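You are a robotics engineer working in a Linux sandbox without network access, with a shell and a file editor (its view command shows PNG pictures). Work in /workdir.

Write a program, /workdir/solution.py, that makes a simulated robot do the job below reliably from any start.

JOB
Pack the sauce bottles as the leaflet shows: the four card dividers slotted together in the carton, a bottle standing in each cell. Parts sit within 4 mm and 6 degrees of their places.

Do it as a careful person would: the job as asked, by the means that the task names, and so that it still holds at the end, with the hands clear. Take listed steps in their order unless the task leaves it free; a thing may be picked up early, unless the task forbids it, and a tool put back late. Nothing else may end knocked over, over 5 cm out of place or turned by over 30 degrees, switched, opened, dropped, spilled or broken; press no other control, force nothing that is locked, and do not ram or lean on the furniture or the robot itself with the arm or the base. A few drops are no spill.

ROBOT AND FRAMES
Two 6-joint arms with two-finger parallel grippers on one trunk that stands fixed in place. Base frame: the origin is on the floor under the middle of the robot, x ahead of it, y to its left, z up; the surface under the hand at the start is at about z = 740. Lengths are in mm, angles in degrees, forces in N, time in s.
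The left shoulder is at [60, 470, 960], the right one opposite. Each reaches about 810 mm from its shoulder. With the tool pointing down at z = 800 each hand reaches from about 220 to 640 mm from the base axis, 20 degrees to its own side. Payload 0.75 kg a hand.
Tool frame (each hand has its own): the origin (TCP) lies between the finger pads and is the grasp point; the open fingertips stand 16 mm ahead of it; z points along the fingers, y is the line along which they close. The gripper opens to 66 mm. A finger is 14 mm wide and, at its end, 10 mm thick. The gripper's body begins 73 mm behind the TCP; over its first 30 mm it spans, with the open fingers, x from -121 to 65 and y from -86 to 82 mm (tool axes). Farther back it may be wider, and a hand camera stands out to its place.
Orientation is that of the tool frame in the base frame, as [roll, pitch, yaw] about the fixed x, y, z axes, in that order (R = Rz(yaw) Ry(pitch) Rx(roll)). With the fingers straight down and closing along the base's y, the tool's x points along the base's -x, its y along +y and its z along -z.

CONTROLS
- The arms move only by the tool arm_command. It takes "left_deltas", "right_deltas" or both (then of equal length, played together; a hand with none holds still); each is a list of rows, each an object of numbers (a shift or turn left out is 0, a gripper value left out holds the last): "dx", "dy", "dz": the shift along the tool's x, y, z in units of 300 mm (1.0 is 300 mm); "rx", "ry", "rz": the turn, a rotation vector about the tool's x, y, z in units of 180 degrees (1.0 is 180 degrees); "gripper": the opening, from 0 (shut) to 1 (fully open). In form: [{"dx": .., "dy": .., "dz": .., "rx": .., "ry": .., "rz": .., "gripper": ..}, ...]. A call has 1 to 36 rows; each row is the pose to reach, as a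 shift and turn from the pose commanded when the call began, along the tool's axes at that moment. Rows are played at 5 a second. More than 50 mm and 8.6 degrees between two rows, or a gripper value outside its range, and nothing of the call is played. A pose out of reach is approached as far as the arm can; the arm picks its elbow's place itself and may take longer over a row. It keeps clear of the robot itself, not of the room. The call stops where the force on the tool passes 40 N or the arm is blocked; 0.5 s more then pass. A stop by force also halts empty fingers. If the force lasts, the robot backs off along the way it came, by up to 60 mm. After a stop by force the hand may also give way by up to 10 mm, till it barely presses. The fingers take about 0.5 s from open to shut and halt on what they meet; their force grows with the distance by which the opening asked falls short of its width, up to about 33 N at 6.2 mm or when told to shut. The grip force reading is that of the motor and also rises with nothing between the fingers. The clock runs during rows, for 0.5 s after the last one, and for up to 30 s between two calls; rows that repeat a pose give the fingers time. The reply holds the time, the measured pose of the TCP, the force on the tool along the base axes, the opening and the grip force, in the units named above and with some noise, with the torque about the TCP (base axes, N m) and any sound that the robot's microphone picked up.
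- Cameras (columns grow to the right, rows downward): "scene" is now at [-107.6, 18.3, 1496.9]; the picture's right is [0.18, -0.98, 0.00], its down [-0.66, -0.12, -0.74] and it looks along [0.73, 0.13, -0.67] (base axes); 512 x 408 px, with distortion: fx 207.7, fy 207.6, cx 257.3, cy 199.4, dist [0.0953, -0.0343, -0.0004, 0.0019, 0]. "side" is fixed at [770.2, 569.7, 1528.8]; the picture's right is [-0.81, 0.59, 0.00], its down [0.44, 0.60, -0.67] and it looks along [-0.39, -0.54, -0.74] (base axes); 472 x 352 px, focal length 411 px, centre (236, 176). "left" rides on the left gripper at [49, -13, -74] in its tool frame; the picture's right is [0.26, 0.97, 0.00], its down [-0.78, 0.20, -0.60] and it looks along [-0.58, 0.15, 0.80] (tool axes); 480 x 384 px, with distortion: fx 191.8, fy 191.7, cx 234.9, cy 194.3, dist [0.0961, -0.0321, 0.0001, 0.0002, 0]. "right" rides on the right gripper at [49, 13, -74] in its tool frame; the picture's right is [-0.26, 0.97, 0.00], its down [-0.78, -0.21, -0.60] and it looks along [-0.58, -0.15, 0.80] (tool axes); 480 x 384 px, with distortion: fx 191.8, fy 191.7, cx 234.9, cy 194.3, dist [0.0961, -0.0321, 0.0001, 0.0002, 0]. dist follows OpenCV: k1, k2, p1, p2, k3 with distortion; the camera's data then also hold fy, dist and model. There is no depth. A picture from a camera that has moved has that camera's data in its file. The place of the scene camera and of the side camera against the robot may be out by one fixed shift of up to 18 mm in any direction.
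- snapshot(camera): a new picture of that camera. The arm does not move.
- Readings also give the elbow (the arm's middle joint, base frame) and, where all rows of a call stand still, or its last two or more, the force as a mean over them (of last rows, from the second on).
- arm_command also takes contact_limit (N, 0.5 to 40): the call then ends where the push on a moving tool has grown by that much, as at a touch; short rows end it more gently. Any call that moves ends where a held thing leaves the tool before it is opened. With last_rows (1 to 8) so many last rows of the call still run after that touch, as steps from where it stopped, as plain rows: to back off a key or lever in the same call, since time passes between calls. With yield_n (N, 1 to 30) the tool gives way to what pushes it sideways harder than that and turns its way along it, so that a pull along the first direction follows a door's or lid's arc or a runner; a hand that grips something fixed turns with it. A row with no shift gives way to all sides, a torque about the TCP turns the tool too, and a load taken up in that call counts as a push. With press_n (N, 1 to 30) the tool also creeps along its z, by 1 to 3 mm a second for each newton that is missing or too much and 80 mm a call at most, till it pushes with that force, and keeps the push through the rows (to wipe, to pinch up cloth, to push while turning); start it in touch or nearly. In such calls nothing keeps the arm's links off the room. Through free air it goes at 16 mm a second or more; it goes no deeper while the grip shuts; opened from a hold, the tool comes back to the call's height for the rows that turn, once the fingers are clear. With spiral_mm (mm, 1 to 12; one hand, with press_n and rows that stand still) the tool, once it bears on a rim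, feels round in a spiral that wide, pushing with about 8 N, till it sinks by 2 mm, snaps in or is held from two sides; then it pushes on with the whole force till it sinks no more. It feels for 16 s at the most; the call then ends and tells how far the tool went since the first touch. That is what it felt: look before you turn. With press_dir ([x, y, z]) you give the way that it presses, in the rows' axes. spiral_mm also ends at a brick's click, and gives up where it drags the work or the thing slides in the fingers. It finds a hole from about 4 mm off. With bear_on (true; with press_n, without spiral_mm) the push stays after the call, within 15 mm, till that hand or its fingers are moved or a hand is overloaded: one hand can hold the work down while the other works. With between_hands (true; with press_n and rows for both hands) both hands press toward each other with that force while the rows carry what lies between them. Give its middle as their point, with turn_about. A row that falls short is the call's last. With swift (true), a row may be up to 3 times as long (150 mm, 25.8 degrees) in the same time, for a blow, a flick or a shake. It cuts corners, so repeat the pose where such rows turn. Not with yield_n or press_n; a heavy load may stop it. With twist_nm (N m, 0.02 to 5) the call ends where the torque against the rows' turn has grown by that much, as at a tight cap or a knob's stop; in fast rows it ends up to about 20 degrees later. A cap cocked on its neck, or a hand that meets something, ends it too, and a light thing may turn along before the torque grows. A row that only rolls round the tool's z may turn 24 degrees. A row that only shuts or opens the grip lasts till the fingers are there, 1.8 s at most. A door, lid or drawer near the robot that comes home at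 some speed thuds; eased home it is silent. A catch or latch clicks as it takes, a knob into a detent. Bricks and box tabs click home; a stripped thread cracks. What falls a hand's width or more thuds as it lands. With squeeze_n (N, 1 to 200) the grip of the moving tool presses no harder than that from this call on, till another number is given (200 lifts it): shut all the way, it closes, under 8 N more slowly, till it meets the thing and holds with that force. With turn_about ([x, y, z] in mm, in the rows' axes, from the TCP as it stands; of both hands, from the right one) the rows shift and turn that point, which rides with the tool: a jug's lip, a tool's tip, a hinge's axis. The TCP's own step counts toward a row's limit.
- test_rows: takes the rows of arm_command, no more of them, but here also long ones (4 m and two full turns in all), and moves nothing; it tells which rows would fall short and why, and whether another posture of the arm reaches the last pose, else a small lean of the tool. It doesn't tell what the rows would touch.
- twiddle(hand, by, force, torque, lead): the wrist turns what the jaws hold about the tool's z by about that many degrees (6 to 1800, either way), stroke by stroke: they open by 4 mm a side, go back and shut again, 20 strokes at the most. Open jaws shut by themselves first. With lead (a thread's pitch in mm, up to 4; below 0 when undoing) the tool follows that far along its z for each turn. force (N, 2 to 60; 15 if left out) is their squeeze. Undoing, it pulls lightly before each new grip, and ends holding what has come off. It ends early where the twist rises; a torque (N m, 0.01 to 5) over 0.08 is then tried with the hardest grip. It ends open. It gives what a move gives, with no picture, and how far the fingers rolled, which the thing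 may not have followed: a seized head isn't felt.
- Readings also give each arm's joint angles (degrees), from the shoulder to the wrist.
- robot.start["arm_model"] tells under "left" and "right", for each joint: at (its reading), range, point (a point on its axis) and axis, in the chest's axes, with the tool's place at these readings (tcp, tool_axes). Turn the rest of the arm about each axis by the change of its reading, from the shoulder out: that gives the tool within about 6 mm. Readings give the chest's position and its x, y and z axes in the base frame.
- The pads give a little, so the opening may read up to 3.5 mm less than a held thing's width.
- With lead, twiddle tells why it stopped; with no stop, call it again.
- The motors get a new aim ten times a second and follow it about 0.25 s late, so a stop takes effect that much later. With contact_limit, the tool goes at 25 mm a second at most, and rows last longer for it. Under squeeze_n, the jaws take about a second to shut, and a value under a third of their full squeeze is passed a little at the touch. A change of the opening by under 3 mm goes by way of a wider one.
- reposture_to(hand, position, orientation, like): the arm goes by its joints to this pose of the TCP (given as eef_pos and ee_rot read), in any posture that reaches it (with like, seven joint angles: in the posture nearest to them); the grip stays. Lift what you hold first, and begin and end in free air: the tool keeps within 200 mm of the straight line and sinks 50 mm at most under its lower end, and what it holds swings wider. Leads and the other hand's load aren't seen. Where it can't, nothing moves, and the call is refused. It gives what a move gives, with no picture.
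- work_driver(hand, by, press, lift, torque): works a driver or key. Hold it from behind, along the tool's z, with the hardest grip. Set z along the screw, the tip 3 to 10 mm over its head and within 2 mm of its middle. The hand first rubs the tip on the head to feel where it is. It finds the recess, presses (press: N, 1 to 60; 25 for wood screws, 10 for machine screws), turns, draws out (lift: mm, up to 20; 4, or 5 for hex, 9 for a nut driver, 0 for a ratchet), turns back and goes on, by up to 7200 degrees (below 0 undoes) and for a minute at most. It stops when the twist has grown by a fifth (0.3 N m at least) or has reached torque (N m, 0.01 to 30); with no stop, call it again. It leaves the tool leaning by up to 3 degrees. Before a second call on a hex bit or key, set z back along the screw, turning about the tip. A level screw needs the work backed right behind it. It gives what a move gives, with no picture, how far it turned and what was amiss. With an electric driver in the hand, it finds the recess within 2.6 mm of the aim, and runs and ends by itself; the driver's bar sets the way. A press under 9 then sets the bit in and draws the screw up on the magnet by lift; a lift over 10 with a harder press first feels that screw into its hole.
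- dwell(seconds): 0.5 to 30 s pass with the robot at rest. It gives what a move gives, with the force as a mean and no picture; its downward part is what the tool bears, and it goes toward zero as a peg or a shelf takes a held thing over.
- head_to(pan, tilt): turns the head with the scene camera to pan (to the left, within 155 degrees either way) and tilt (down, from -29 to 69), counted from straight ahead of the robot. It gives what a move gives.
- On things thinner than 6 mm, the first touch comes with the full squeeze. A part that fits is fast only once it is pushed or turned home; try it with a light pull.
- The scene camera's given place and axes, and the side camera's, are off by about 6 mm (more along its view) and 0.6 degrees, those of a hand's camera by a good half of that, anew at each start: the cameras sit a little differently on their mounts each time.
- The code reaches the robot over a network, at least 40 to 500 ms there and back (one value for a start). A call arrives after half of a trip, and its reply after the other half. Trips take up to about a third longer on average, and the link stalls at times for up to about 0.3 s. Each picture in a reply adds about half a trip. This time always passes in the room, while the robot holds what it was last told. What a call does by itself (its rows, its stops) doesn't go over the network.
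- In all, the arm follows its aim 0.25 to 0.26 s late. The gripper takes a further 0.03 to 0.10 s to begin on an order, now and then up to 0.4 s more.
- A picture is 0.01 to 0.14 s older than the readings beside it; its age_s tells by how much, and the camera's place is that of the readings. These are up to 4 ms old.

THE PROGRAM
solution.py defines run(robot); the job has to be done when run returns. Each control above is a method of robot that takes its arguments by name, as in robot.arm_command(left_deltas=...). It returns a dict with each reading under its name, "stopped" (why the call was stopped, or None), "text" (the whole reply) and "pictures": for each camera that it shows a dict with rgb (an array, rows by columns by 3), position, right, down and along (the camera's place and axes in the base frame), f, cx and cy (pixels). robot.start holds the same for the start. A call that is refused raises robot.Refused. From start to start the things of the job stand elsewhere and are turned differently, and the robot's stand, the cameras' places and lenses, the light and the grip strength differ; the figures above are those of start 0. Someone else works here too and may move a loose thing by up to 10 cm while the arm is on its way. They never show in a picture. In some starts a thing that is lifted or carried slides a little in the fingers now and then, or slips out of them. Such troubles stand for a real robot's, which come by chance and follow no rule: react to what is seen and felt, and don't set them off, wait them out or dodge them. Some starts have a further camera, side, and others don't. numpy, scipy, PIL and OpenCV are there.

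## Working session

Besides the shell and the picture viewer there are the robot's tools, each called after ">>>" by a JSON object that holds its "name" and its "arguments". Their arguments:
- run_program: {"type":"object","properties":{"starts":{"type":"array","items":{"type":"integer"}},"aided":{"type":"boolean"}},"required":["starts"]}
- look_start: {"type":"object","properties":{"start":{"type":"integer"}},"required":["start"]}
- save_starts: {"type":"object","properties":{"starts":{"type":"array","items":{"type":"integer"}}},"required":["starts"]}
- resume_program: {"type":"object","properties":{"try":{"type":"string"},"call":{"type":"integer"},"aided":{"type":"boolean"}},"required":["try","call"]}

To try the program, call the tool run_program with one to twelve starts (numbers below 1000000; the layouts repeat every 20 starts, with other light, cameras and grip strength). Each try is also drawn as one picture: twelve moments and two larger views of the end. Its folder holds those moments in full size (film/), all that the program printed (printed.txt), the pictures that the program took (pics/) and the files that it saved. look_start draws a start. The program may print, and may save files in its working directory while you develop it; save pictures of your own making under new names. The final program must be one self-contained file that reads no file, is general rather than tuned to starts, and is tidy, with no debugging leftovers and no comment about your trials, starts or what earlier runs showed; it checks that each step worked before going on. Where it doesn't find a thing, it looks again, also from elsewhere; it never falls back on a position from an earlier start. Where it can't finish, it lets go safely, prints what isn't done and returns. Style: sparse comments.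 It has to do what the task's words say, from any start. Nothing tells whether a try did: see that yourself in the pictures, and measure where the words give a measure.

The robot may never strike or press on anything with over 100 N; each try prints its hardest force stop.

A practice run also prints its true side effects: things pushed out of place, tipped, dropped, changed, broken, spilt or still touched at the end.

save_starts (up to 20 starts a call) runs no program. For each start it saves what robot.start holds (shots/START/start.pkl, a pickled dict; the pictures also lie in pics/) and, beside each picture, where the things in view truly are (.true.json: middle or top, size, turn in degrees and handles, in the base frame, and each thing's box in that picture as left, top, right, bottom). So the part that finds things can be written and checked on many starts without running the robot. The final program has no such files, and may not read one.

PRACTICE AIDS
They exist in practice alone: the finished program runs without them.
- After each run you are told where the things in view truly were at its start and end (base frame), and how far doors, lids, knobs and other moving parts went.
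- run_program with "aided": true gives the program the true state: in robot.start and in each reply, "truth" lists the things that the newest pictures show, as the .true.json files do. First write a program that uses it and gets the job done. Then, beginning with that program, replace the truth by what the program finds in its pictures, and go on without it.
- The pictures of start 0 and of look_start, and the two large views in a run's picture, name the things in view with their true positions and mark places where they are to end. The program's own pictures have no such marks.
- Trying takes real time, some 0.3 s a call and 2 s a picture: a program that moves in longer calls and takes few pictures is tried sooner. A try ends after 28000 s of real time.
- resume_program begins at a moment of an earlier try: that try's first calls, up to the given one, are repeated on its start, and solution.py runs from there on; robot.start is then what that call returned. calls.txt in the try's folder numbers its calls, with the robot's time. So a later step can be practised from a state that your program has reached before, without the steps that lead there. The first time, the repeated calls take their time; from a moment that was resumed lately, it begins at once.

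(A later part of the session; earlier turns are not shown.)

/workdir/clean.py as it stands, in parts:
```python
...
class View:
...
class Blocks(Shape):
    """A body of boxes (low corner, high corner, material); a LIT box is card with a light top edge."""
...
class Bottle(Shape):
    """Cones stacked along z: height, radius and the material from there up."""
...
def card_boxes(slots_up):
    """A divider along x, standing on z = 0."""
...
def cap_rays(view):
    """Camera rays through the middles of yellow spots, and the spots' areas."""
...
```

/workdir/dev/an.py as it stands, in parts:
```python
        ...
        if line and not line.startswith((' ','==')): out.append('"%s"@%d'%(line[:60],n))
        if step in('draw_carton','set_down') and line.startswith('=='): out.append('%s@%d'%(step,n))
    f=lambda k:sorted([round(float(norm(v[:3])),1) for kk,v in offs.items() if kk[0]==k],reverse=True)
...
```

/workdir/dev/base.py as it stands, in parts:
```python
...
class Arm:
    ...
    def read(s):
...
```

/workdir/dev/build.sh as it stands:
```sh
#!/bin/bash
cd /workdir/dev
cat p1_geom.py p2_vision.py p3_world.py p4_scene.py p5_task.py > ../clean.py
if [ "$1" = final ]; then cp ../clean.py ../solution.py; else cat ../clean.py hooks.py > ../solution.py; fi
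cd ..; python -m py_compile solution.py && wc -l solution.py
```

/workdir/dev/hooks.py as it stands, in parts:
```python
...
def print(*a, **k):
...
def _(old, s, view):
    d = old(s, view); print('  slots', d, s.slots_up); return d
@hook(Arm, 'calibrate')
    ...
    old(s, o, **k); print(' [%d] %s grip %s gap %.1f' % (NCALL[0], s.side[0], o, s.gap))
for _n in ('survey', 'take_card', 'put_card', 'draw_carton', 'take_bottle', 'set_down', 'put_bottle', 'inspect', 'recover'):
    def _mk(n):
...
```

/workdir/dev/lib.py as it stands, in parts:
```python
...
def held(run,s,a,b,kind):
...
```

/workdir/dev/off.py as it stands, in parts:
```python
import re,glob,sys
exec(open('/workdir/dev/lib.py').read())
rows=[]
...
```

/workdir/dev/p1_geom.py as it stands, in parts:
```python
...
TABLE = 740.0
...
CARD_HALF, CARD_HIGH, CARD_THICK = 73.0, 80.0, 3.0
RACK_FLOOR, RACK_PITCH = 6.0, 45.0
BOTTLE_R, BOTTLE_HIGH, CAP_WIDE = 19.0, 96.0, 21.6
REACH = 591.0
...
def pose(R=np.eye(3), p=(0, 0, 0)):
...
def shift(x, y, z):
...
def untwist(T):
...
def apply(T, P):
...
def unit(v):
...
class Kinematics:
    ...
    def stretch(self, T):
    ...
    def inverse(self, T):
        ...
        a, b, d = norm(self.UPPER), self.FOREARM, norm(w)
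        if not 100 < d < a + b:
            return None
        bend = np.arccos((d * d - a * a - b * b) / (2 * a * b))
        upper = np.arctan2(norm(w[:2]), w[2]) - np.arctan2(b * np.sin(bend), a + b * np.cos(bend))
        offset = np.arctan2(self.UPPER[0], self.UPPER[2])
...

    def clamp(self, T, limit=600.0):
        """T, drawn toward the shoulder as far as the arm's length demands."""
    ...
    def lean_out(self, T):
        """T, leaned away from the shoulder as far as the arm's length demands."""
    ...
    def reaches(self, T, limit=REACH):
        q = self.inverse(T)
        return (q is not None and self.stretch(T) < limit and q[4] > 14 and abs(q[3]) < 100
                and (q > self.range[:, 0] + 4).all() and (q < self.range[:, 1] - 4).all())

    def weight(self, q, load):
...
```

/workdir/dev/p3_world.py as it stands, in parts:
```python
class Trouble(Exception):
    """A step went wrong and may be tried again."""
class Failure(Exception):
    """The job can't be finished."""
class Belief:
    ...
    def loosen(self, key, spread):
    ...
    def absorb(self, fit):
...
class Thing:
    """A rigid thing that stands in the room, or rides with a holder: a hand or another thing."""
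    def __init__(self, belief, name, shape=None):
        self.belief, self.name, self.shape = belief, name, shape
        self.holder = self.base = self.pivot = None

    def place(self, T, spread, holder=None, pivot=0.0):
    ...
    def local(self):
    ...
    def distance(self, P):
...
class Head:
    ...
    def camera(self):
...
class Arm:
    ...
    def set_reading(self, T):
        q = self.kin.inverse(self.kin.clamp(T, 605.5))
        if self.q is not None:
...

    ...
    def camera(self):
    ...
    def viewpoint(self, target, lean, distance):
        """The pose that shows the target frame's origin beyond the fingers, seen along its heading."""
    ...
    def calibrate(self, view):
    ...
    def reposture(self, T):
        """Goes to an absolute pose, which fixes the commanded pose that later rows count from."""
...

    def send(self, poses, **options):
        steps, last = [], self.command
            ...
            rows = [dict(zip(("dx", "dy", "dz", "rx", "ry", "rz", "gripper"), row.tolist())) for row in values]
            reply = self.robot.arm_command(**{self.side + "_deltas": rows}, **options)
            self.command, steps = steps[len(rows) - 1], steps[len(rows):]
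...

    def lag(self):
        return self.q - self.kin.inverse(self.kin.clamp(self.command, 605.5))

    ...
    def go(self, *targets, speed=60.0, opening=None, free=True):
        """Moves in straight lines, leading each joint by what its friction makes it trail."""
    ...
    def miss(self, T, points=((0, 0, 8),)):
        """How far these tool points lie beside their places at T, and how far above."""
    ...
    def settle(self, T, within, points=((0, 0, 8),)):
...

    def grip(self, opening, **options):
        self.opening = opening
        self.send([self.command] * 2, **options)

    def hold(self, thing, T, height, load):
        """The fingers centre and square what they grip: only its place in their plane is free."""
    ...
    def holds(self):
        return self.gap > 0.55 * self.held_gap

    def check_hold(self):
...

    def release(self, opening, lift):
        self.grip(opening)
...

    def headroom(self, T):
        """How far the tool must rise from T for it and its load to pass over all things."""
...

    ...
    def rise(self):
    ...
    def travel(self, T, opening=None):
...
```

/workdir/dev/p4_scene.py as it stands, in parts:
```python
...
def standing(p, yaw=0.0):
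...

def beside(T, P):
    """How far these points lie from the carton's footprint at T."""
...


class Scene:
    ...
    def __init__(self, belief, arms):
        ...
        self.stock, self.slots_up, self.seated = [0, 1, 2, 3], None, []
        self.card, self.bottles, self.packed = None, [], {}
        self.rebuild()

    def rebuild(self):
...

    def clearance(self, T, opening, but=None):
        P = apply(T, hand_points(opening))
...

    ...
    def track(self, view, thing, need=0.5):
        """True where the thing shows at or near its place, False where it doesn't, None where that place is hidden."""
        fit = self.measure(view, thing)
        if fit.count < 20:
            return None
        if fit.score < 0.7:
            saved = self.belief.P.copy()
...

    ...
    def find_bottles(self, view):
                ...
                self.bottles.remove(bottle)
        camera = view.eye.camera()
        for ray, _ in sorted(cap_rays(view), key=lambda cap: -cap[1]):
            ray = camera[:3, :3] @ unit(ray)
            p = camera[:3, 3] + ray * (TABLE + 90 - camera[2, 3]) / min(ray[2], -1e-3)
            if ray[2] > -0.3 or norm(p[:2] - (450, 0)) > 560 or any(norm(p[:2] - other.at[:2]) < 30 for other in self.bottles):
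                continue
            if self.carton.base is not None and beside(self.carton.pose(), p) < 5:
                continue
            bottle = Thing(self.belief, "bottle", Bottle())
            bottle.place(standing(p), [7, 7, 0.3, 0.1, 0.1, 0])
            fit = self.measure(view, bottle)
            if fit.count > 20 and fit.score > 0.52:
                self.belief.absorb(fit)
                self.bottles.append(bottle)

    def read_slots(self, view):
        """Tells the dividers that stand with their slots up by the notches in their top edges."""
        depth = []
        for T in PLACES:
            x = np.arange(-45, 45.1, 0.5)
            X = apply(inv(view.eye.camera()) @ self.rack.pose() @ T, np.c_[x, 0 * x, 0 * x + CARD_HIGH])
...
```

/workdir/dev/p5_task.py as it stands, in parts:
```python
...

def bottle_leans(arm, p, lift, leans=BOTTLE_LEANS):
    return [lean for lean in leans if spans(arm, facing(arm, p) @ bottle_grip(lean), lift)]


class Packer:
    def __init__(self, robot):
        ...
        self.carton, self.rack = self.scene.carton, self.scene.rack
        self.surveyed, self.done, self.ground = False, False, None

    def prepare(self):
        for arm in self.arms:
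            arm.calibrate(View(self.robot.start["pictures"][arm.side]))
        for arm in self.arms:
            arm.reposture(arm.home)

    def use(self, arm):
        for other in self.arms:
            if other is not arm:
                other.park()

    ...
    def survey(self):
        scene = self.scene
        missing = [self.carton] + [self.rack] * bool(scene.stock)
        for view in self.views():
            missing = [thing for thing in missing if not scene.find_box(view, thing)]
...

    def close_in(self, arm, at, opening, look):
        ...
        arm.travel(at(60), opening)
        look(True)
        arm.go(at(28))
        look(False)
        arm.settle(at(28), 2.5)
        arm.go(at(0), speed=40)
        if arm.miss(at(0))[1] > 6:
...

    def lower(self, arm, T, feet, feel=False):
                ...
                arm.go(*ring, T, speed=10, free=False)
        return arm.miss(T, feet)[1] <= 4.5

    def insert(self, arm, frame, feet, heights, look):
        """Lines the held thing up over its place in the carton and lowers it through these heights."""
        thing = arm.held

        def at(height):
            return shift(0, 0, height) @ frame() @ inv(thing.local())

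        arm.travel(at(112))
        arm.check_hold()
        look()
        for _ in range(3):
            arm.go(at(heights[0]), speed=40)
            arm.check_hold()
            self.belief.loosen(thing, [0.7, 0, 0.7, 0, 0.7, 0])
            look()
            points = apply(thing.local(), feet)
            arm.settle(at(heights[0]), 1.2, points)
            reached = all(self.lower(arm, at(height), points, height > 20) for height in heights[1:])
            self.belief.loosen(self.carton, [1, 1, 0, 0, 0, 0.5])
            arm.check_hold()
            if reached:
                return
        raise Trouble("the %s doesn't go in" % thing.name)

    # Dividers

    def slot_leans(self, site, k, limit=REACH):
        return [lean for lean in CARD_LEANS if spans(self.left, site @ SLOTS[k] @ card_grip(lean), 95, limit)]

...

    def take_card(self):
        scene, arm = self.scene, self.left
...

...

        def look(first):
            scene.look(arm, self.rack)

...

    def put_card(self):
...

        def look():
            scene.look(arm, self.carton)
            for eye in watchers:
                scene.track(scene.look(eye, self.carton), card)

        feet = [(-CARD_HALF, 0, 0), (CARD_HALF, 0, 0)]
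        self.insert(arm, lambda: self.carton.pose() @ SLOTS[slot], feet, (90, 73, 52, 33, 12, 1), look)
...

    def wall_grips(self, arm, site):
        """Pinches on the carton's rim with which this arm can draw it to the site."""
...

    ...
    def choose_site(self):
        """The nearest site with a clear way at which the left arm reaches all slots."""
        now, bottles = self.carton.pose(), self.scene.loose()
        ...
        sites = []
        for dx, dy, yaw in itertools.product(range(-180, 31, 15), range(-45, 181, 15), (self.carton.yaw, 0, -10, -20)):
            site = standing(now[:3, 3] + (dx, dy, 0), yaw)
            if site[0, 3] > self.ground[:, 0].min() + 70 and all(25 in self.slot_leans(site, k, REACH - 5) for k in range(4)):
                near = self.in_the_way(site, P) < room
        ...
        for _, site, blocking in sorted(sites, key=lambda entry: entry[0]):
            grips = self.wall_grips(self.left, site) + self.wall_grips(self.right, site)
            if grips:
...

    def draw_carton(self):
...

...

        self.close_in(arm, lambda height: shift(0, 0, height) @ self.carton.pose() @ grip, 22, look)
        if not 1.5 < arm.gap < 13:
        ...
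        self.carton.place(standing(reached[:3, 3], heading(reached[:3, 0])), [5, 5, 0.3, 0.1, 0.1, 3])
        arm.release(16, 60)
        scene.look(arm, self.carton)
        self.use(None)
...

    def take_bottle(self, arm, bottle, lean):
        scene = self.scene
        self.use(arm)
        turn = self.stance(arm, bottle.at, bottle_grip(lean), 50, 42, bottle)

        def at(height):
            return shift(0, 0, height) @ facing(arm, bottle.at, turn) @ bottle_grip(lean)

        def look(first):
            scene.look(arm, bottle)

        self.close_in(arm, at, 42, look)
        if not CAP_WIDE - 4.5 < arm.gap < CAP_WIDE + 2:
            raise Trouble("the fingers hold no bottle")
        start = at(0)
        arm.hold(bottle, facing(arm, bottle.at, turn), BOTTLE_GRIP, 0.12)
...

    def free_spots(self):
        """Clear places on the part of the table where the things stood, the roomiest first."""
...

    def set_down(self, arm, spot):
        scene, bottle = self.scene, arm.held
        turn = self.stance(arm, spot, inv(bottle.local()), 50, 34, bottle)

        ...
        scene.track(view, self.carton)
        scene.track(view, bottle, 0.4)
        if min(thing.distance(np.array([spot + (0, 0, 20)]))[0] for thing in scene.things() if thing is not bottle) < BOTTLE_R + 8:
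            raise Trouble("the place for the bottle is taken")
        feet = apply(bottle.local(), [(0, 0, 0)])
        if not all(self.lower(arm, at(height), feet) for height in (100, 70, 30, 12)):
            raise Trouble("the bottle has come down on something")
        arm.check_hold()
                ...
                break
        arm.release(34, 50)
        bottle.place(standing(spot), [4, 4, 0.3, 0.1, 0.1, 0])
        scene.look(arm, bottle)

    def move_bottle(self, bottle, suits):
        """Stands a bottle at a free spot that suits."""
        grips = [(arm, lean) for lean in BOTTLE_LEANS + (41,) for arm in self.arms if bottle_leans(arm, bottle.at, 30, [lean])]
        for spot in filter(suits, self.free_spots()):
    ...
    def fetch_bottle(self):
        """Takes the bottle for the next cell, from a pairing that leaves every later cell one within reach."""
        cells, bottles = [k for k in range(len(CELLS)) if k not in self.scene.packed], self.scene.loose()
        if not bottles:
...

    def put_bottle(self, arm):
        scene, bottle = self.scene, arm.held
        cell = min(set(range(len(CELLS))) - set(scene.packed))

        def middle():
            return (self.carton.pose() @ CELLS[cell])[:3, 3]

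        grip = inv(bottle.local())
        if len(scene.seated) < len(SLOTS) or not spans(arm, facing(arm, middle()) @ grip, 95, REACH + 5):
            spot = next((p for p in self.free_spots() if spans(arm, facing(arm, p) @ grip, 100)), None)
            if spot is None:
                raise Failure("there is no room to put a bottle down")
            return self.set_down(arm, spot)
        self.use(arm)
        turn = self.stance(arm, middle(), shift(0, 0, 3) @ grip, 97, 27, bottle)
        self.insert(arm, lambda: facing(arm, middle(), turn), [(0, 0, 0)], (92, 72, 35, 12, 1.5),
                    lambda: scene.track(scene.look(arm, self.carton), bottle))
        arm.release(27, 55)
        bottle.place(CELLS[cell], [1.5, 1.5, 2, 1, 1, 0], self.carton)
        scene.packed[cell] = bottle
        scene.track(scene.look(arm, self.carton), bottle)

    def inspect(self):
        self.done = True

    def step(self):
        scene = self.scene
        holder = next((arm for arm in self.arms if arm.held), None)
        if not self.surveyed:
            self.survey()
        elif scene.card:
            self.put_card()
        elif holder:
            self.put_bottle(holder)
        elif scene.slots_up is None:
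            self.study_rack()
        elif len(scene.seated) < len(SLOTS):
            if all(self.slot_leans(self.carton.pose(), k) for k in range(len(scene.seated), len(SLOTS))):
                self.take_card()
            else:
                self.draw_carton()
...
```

View /workdir/pics/v.png

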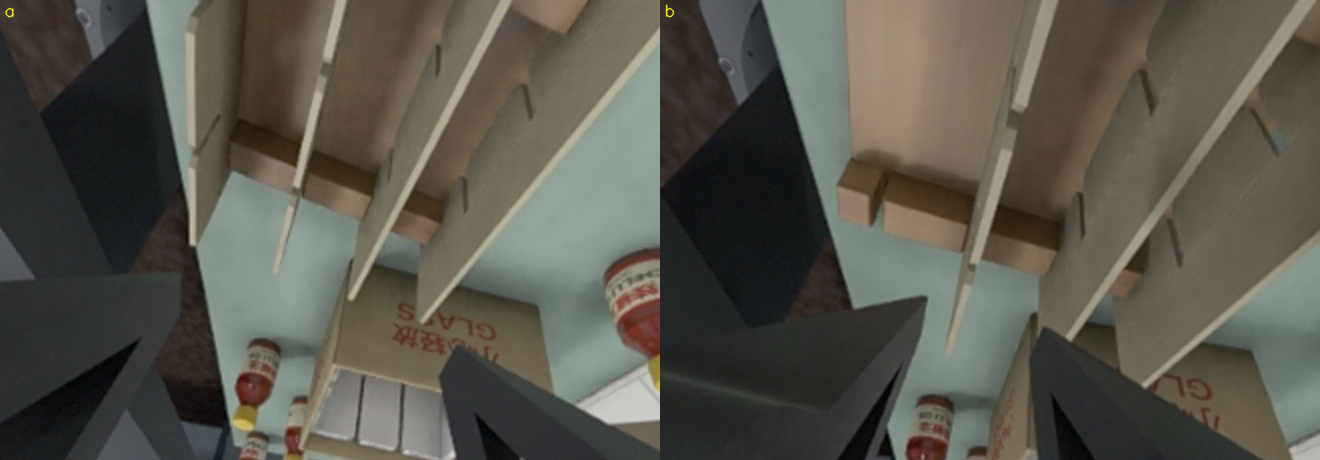

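```bash
cd /workdir && cp -r dev /tmp/dev_v1 && cat > dev/sub.py <<'E'
def sub(f,a,b):
    f='/workdir/dev/'+f; s=open(f).read(); assert s.count(a)==1,(f,a[:60],s.count(a)); open(f,'w').write(s.replace(a,b))
def between(f,a,b,new):
    """replaces from the start of a up to (not including) b"""
    f='/workdir/dev/'+f; s=open(f).read(); assert s.count(a)==1,(f,a,s.count(a)); i=s.index(a); j=s.index(b,i+1) if b else len(s); open(f,'w').write(s[:i]+new+s[j:])
E
python - <<'E'
exec(open('/workdir/dev/sub.py').read())
sub('p1_geom.py','''        q = self.inverse(T)
        return (q is not None and self.stretch(T) < limit and q[4] > 14 and abs(q[3]) < 100
                and (q > self.range[:, 0] + 4).all() and (q < self.range[:, 1] - 4).all())
''','''        if not 150 < self.stretch(T) < limit:
            return False
        q = self.inverse(T)
        return q[4] > 14 and abs(q[3]) < 100 and (q > self.range[:, 0] + 4).all() and (q < self.range[:, 1] - 4).all()
''')
sub('p1_geom.py','''        if not 100 < d < a + b:
            return None
        bend = np.arccos((d * d - a * a - b * b) / (2 * a * b))
''','''        bend = np.arccos(min((d * d - a * a - b * b) / (2 * a * b), 1))
''')
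sub('p3_world.py','self.holder = self.base = self.pivot = None','self.holder = self.base = self.pivot = None\n        self.seatings = 0')
sub('p3_world.py','q = self.kin.inverse(self.kin.clamp(T, 605.5))','q = self.kin.inverse(T)')
sub('p3_world.py','self.kin.inverse(self.kin.clamp(self.command, 605.5))','self.kin.inverse(self.command)')
sub('p4_scene.py','self.card, self.bottles, self.packed = None, [], {}','self.card, self.bottles = None, []')
sub('p4_scene.py','''    def clearance(self''','''    def packed(self):
        return [bottle for bottle in self.bottles if bottle.holder is self.carton]

    def free_cells(self):
        taken = [nearest_cell(bottle.local()[:3, 3]) for bottle in self.packed()]
        return [k for k in range(len(CELLS)) if k not in taken]

    def misplaced(self):
        """Packed bottles that stand high or far from the middle of their cells, and are worth seating again."""
        found = []
        for bottle in self.packed():
            cap = apply(bottle.local(), (0, 0, CAP_HIGH))
            off = cap - apply(CELLS[nearest_cell(cap)], (0, 0, CAP_HIGH))
            if (norm(off[:2]) > 3.1 and bottle.seatings < 2) or (off[2] > 5 and bottle.seatings < 3):
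                found.append(bottle)
        return found

    def clearance(self''')
sub('p4_scene.py','''def beside(T, P):''','''def nearest_cell(p):
    return int(np.argmin([norm(T[:2, 3] - p[:2]) for T in CELLS]))


def beside(T, P):''')
sub('p1_geom.py','BOTTLE_R, BOTTLE_HIGH, CAP_WIDE = 19.0, 96.0, 21.6','BOTTLE_R, BOTTLE_HIGH, CAP_HIGH, CAP_WIDE = 19.0, 96.0, 90.0, 21.6')
sub('p4_scene.py','''        fit = self.measure(view, thing)
        if fit.count < 20:
            return None
''','''        if thing is self.card and thing.holder is view.eye:
            return None
        fit = self.measure(view, thing)
        if fit.count < 20:
            return None
''')
between('p4_scene.py','        camera = view.eye.camera()\n','    def read_slots','''        camera = view.eye.camera()
        for ray, _ in sorted(cap_rays(view), key=lambda cap: -cap[1]):
            ray = camera[:3, :3] @ unit(ray)
            p = camera[:3, 3] + ray * (TABLE + CAP_HIGH - camera[2, 3]) / min(ray[2], -1e-3)
            if ray[2] > -0.3 or norm(p[:2] - (450, 0)) > 560 or any(norm(p[:2] - other.at[:2]) < 30 for other in self.bottles):
                continue
            bottle = Thing(self.belief, "bottle", Bottle())
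            if self.carton.base is None or beside(self.carton.pose(), p) > 5:
                bottle.place(standing(p), [7, 7, 0.3, 0.1, 0.1, 0])
            else:
                cell = nearest_cell(apply(inv(self.carton.pose()), p))
                if len(self.seated) < len(SLOTS) or cell not in self.free_cells():
                    continue
                bottle.place(CELLS[cell], [1.5, 1.5, 4, 1, 1, 0], self.carton)
            fit = self.measure(view, bottle)
            if fit.count > 20 and fit.score > 0.52:
                self.belief.absorb(fit)
                self.bottles.append(bottle)

''')
sub('p4_scene.py','            self.rebuild()\n        return depth','            self.rebuild()')
sub('hooks.py',"d = old(s, view); print('  slots', d, s.slots_up); return d","old(s, view); print('  slots', s.slots_up)")
sub('hooks.py',"'put_card', 'draw","'put_card', 'check_card', 'reseat', 'draw")

f='p5_task.py'
sub(f,'self.surveyed, self.done, self.ground = False, False, None','self.surveyed, self.ground, self.taken = False, None, None')
between(f,'    def prepare(self):','    def use(self','''    def prepare(self):
        for arm in self.arms:
            if arm.command is None:
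                arm.calibrate(View(self.robot.start["pictures"][arm.side]))
                arm.reposture(arm.home)

    def free_arms(self):
        return [arm for arm in self.arms if not arm.held]

''')
sub(f,'''        scene = self.scene
        missing = [self''','''        scene = self.scene
        self.prepare()
        missing = [self''')
sub(f,'''        look(True)
        arm.go(at(28))
        look(False)
''','''        look()
        arm.go(at(28))
        look()
''')
sub(f,'return arm.miss(T, feet)[1] <= 4.5','return arm.miss(T, feet)[1] <= (4.5 if feel else 9)')
between(f,'    def insert(self','    # Dividers','''    def insert(self, arm, frame, feet, heights, look):
        """Lines the held thing up over its place in the carton and lowers it through these heights."""
        thing = arm.held

        def at(height):
            return shift(0, 0, height) @ frame() @ inv(thing.local())

        arm.travel(at(112))
        arm.check_hold()
        look()
        for _ in range(3):
            arm.go(at(heights[0]), speed=40)
            arm.check_hold()
            look()
            points = apply(thing.local(), feet)
            arm.settle(at(heights[0]), 1.2, points)
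            reached = all(self.lower(arm, at(height), points, height > 20) for height in heights[1:])
            arm.check_hold()
            if reached and thing is not self.scene.card:
                arm.settle(at(heights[-1]), 1.4, points)
            self.belief.loosen(self.carton, [1, 1, 0, 0, 0, 0.5])
            if reached:
                thing.seatings += 1
                return
        raise Trouble("the %s doesn't go in" % thing.name)

''')
between(f,'    def take_card(self):','    def wall_grips','''    def grip_card(self, card):
        arm, support = self.left, card.holder
        leans = self.slot_leans(self.carton.pose(), len(self.scene.seated))
        lean = next((lean for lean in leans + [35] if spans(arm, card.pose() @ card_grip(lean), 70)), None)
        if lean is None:
            raise Failure("a divider is out of reach")

        def at(height):
            return shift(0, 0, height) @ card.pose() @ card_grip(lean)

        self.close_in(arm, at, 28, lambda: self.scene.look(arm, support))
        if not 0.8 < arm.gap < 4.5:
            raise Trouble("the fingers hold no divider")
        arm.hold(card, card.pose(), CARD_GRIP, 0.01)

    def take_card(self):
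        scene, slots_up = self.scene, len(self.scene.seated) < 2
        self.taken = next(k for k in scene.stock if (k in scene.slots_up) == slots_up)
        card = Thing(self.belief, "divider", Blocks(card_boxes(slots_up)))
        card.place(PLACES[self.taken], [1.5, 0.3, 0.2, 0.5, 0.2, 0.3], self.rack)
        self.grip_card(card)
        scene.card = card
        scene.stock.remove(self.taken)
        scene.rebuild()
        self.left.lift()

    def put_card(self):
        scene, arm, card = self.scene, self.left, self.scene.card
        slot, watchers = SLOTS[len(scene.seated)], self.watch()

        def look():
            scene.look(arm, self.carton)
            self.belief.loosen(card, [1.5, 0, 2.2, 0, 1.8, 0])
            for eye in watchers:
                scene.track(scene.look(eye, self.carton), card, 0.38)

        self.insert(arm, lambda: self.carton.pose() @ slot, [(-CARD_HALF, 0, 0), (CARD_HALF, 0, 0)], (90, 73, 52, 33, 12, 1), look)
        arm.grip(12)
        card.place(slot, [1.5, 0.7, 5, 1, 2, 0.5], self.carton)
        arm.back_off(60)

    def check_card(self):
        """Counts the divider that was let go if it shows in its seat, else takes it up again."""
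        scene, card = self.scene, self.scene.card
        seen = [scene.track(scene.look(eye, self.carton), card, 0.42) for eye in self.watch() or [self.left]]
        off = untwist(inv(SLOTS[len(scene.seated)]) @ card.local())
        if card.seatings < 3 and not (any(seen) and off[2] < 3.5 and abs(off[4]) < 3):
            self.grip_card(card)
            return self.left.lift()
        scene.card = None
        scene.seated.append(len(scene.seated))
        scene.rebuild()

    def lose_card(self):
        """A divider that slips out over its slot is sought there, any other in the rack."""
        scene, card = self.scene, self.scene.card
        slot = SLOTS[len(scene.seated)]
        if norm((card.at - apply(self.carton.pose(), slot[:3, 3]))[:2]) < 15:
            card.place(slot, [1.5, 0.7, 12, 1, 3, 0.5], self.carton)
        else:
            scene.card = None
            scene.stock = sorted(scene.stock + [self.taken])
            scene.rebuild()

    # The carton's site

    def within_reach(self, site, margin=0.0):
        """Whether the arms reach all that is still to go into the carton at this site."""
        scene, limit = self.scene, REACH - margin
        slots = range(len(scene.seated), len(SLOTS))
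        if scene.card and scene.card.holder is self.left:
            if not spans(self.left, site @ SLOTS[slots[0]] @ inv(scene.card.local()), 95, limit + 5):
                return False
        if slots:
            return all(self.slot_leans(site, k, limit) for k in slots)
        return all(any(bottle_leans(arm, (site @ CELLS[k])[:3, 3], 100 + 3 * margin) for arm in self.arms) for k in scene.free_cells())

''')
sub(f,'"""The nearest site with a clear way at which the left arm reaches all slots."""','"""The nearest site within reach, the bottles in the way to it, and an arm and a grip to draw the carton there."""')
sub(f,'range(-45, 181, 15)','range(-90, 181, 15)')
sub(f,'all(25 in self.slot_leans(site, k, REACH - 5) for k in range(4))','self.within_reach(site, 18)')
sub(f,'grips = self.wall_grips(self.left, site) + self.wall_grips(self.right, site)','grips = [grip for arm in self.free_arms() for grip in self.wall_grips(arm, site)]')
between(f,'        def look(first):\n            view = scene.look(arm, self.carton)','        self.close_in(arm, lambda height','''        def look():
            scene.find_bottles(scene.look(arm, self.carton))
            if any(self.in_the_way(site, b.at) < min(BOTTLE_R + 5, beside(self.carton.pose(), b.at) - 5) for b in scene.loose()):
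                raise Trouble("a bottle is in the carton's way")

''')
sub(f,'''        arm.release(16, 60)
''','''        arm.grip(16)
        arm.back_off(60)
''')
between(f,'    def take_bottle(self','    def free_spots','''    def take_bottle(self, arm, bottle, lean):
        self.use(arm)
        opening = 30 if bottle.holder else 42
        turn = self.stance(arm, bottle.at, bottle_grip(lean), 50, opening, bottle)

        def at(height):
            return shift(0, 0, height) @ facing(arm, bottle.at, turn) @ bottle_grip(lean)

        self.close_in(arm, at, opening, lambda: self.scene.look(arm, bottle))
        if not CAP_WIDE - 4.5 < arm.gap < CAP_WIDE + 2:
            raise Trouble("the fingers hold no bottle")
        arm.hold(bottle, facing(arm, bottle.at, turn), BOTTLE_GRIP, 0.12)
        arm.lift()

''')
sub(f,'''        arm.release(34, 50)
        bottle.place(standing(spot), [4, 4, 0.3, 0.1, 0.1, 0])
        scene.look(arm, bottle)
''','''        arm.grip(34)
        thing.place(standing(spot), [4, 4, 0.3, 0.1, 0.1, 0])
        arm.back_off(50)
        scene.look(arm, thing)
        self.surveyed = False

    def set_aside(self, arm):
        spot = next((p for p in self.free_spots() if spans(arm, facing(arm, p) @ inv(arm.held.local()), 100)), None)
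        if spot is None:
            raise Failure("there is no room to put the %s down" % arm.held.name)
        self.set_down(arm, spot)
''')
s=open('/workdir/dev/'+f).read(); i=s.index('    def set_down'); j=s.index('    def set_aside')
body=s[i:j].replace('scene, bottle = self.scene, arm.held','scene, thing = self.scene, arm.held\n        self.use(arm)').replace('inv(bottle.local())','inv(thing.local())').replace('34, bottle)','34, thing)').replace('scene.track(view, bottle, 0.4)','scene.track(view, thing, 0.4)')
body=body.replace('min(thing.distance(np.array([spot + (0, 0, 20)]))[0] for thing in scene.things() if thing is not bottle)','min(other.distance(np.array([spot + (0, 0, 20)]))[0] for other in scene.things() if other is not thing)').replace('apply(bottle.local()','apply(thing.local()')
body=body.replace('Trouble("the place for the bottle is taken")','Trouble("the place for the %s is taken" % thing.name)').replace('Trouble("the bottle has come down on something")','Trouble("the %s has come down on something" % thing.name)')
open('/workdir/dev/'+f,'w').write(s[:i]+body+s[j:])
sub(f,'for lean in BOTTLE_LEANS + (41,) for arm in self.arms if','for lean in BOTTLE_LEANS + (41,) for arm in self.free_arms() if')
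sub(f,'cells, bottles = [k for k in range(len(CELLS)) if k not in self.scene.packed], self.scene.loose()','cells, bottles = self.scene.free_cells(), self.scene.loose()')
between(f,'    def put_bottle(self',None,'''    def put_bottle(self, arm):
        scene, bottle = self.scene, arm.held
        cell, grip = CELLS[scene.free_cells()[0]], inv(bottle.local())

        def middle():
            return (self.carton.pose() @ cell)[:3, 3]

        def look():
            self.belief.loosen(bottle, [0.7, 0, 0.7, 0, 0.7, 0])
            scene.track(scene.look(arm, self.carton), bottle)

        if len(scene.seated) < len(SLOTS) or not spans(arm, facing(arm, middle()) @ grip, 95, REACH + 5):
            return self.set_aside(arm)
        self.use(arm)
        turn = self.stance(arm, middle(), shift(0, 0, 3) @ grip, 97, 27, bottle)
        self.insert(arm, lambda: facing(arm, middle(), turn), [(0, 0, 0)], (92, 72, 35, 12, 2), look)
        arm.grip(27)
        bottle.place(cell, [1.5, 1.5, 2, 1, 1, 0], self.carton)
        arm.back_off(55)
        scene.track(scene.look(arm, self.carton), bottle, 0.42)

    def reseat(self, bottle):
        grips = [(lean, arm) for arm in self.arms for lean in bottle_leans(arm, bottle.at, 100)]
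        if not grips:
            bottle.seatings += 1
            return
        lean, arm = min(grips, key=lambda grip: abs(grip[0] - 16))
        self.take_bottle(arm, bottle, lean)

    # The whole job

    def inspect(self):
        """Looks into the carton once more, from both sides if need be, and counts only what shows in its place."""
        scene, unseen = self.scene, self.scene.packed()
        for arm in (self.right, self.left):
            self.use(arm)
            arm.travel(arm.viewpoint(facing(arm, self.carton.at + (0, 0, CAP_HIGH)), 10, 200), arm.OPEN)
            view = scene.look(arm, self.carton)
            unseen = [bottle for bottle in unseen if not scene.track(view, bottle, 0.42)]
            if not unseen:
                return not scene.misplaced()
        scene.bottles = [bottle for bottle in scene.bottles if bottle not in unseen]
        raise Trouble("a bottle doesn't show in its cell")

    def step(self):
        """Does what is due next; True once the job is done."""
        scene = self.scene
        carrier = next((arm for arm in self.arms if arm.held and arm.held is not scene.card), None)
        if not self.surveyed:
            self.survey()
        elif carrier:
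            self.put_bottle(carrier)
        elif scene.slots_up is None:
            self.study_rack()
        elif not self.within_reach(self.carton.pose()):
            self.draw_carton()
        elif self.left.held:
            self.put_card()
        elif scene.card:
            self.check_card()
        elif len(scene.seated) < len(SLOTS):
            self.take_card()
        elif scene.misplaced():
            self.reseat(scene.misplaced()[0])
        elif scene.free_cells():
            self.fetch_bottle()
        else:
            return self.inspect()
        return False

    def withdraw(self):
        for arm in self.arms:
            if arm.held:
                self.set_aside(arm)
        self.use(None)
        return True

    def recover(self):
        """Takes stock of what the hands hold and brings them up."""
        self.surveyed = False
        for arm in (arm for arm in self.arms if arm.command is not None):
            arm.grip(arm.opening)
            if arm.held and not arm.holds():
                if arm.held is self.scene.card:
                    self.lose_card()
                else:
                    self.scene.bottles.remove(arm.held)
                arm.held = None
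            if not arm.held and arm.opening == 0:
                arm.grip(min(round(arm.gap) + 10, arm.OPEN))
            arm.rise()

    def persist(self, step, patience):
        """Repeats a step till it returns True, or till that many troubles have come without any progress."""
        troubles, troubled, best = 0, False, 0
        for _ in range(200):
            try:
                if troubled:
                    self.recover()
                troubled = False
                if step():
                    return True
            except (Trouble, self.robot.Refused) as trouble:
                print("Trouble: %s." % trouble)
                troubles, troubled = troubles + 1, True
            except Failure as failure:
                print("Giving up: %s." % failure)
                break
            progress = len(self.scene.seated) + len(self.scene.packed())
            if progress > best:
                best, troubles = progress, 0
            if troubles >= patience:
                break
        return False


def run(robot):
    packer = Packer(robot)
    done = packer.persist(packer.step, 6)
    if not done:
        packer.persist(lambda: packer.recover() or True, 2)
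    clear = packer.persist(packer.withdraw, 3)
    scene = packer.scene
    if done:
        print("Done: four dividers and nine bottles are in the carton.")
    else:
        print("Not done: %d of 4 dividers and %d of 9 bottles are not in the carton." % (len(SLOTS) - len(scene.seated), len(scene.free_cells())))
    if not clear:
        print("Not done: the hands could not be cleared.")
''')
f='p3_world.py'
between(f,'    def release(self','    def headroom','''    def back_off(self, height):
        now = self.pose()
        self.go(shift(0, 0, 20) @ now, self.kin.lean_out(shift(0, 0, height) @ now))

    def lift(self):
        self.go(shift(0, 0, 38) @ self.pose(), speed=45)
        self.rise()
        self.check_hold()

''')
sub(f,'''        self.opening = opening
        self.send([self.command] * 2, **options)''','''        self.opening = opening
        if opening:
            self.held, self.load = None, 0.0
        self.send([self.command] * 2)''')
sub(f,'def grip(self, opening, **options):','def grip(self, opening):')
sub(f,'def send(self, poses, **options):','def send(self, poses):')
sub(f,'"_deltas": rows}, **options)','"_deltas": rows})')
E
dev/build.sh; grep -n "def grip" -A6 dev/p3_world.py
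```

```text
1619 solution.py
259:    def grip(self, opening):
260-        self.opening = opening
261-        if opening:
262-            self.held, self.load = None, 0.0
263-        self.send([self.command] * 2)
264-
265-    def hold(self, thing, T, height, load):
```

```bash
cd /workdir && python - <<'E'
exec(open('/workdir/dev/sub.py').read())
f='p5_task.py'
sub(f,'''        arm.grip(12)
        card.place(slot, [1.5, 0.7, 5, 1, 2, 0.5], self.carton)
        arm.back_off(60)
''','''        card.place(slot, [1.5, 0.7, 5, 1, 2, 0.5], self.carton)
        arm.release(12, 60)
''')
sub(f,'''        arm.grip(16)
        arm.back_off(60)
''','''        arm.release(16, 60)
''')
sub(f,'''        arm.grip(34)
        thing.place(standing(spot), [4, 4, 0.3, 0.1, 0.1, 0])
        arm.back_off(50)
''','''        thing.place(standing(spot), [4, 4, 0.3, 0.1, 0.1, 0])
        arm.release(34, 50)
''')
sub(f,'''        arm.grip(27)
        bottle.place(cell, [1.5, 1.5, 2, 1, 1, 0], self.carton)
        arm.back_off(55)
''','''        bottle.place(cell, [1.5, 1.5, 2, 1, 1, 0], self.carton)
        arm.release(27, 55)
''')
sub('p3_world.py','''    def back_off(self, height):
''','''    def release(self, opening, height):
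        self.grip(opening)
''')
sub(f,'''def bottle_leans(arm, p, lift, leans=BOTTLE_LEANS):
    return [lean for lean in leans if spans(arm, facing(arm, p) @ bottle_grip(lean), lift)]''','''def bottle_leans(arm, p, lift, leans=BOTTLE_LEANS, limit=REACH):
    return [lean for lean in leans if spans(arm, facing(arm, p) @ bottle_grip(lean), lift, limit)]''')
sub(f,'''        return all(any(bottle_leans(arm, (site @ CELLS[k])[:3, 3], 100 + 3 * margin) for arm in self.arms) for k in scene.free_cells())''','''        cells = [(site @ CELLS[k])[:3, 3] for k in scene.free_cells()]
        return all(any(bottle_leans(arm, p, 100, limit=limit) for arm in self.arms) for p in cells)''')
between(f,'    def recover(self):',None,'''    def recover(self):
        """Takes stock of what the hands hold and brings them up."""
        self.surveyed = False
        for arm in (arm for arm in self.arms if arm.command is not None):
            arm.grip(arm.opening)
            if arm.opening == 0 and not arm.holds():
                if arm.held and arm.held is self.scene.card:
                    self.lose_card()
                elif arm.held:
                    self.scene.bottles.remove(arm.held)
                arm.grip(min(round(arm.gap) + 10, arm.OPEN))
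            arm.rise()
        self.troubled = False

    def persist(self, step, patience):
        """Repeats a step till it returns True, or till that many troubles have come without any progress."""
        troubles, best = 0, 0
        for _ in range(200):
            try:
                if self.troubled:
                    self.recover()
                if step():
                    return True
            except (Trouble, self.robot.Refused) as trouble:
                print("Trouble: %s." % trouble)
                troubles, self.troubled = troubles + 1, True
            except Failure as failure:
                print("Giving up: %s." % failure)
                break
            progress = len(self.scene.seated) + len(self.scene.packed())
            if progress > best:
                best, troubles = progress, 0
            if troubles >= patience:
                break
        return False


def run(robot):
    packer = Packer(robot)
    if packer.persist(packer.step, 6):
        print("Done: four dividers and nine bottles are in the carton.")
    else:
        left_over = len(SLOTS) - len(packer.scene.seated), len(packer.scene.free_cells())
        print("Not done: %d of the 4 dividers and %d of the 9 bottles are not in their places." % left_over)
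    if not packer.persist(packer.withdraw, 3):
        print("Not done: the hands are not clear.")
''')
sub(f,'self.surveyed, self.ground, self.taken = False, None, None','self.surveyed, self.troubled, self.ground, self.taken = False, False, None, None')
sub('p3_world.py','return self.gap > 0.55 * self.held_gap','return self.held is not None and self.gap > 0.55 * self.held_gap')
E
sed -i "s/if step in('draw_carton','set_down')/if step in('draw_carton','set_down','reseat')/" dev/an.py
dev/build.sh; python -m pyflakes clean.py 2>/dev/null | head
```

```text
1611 solution.py
```

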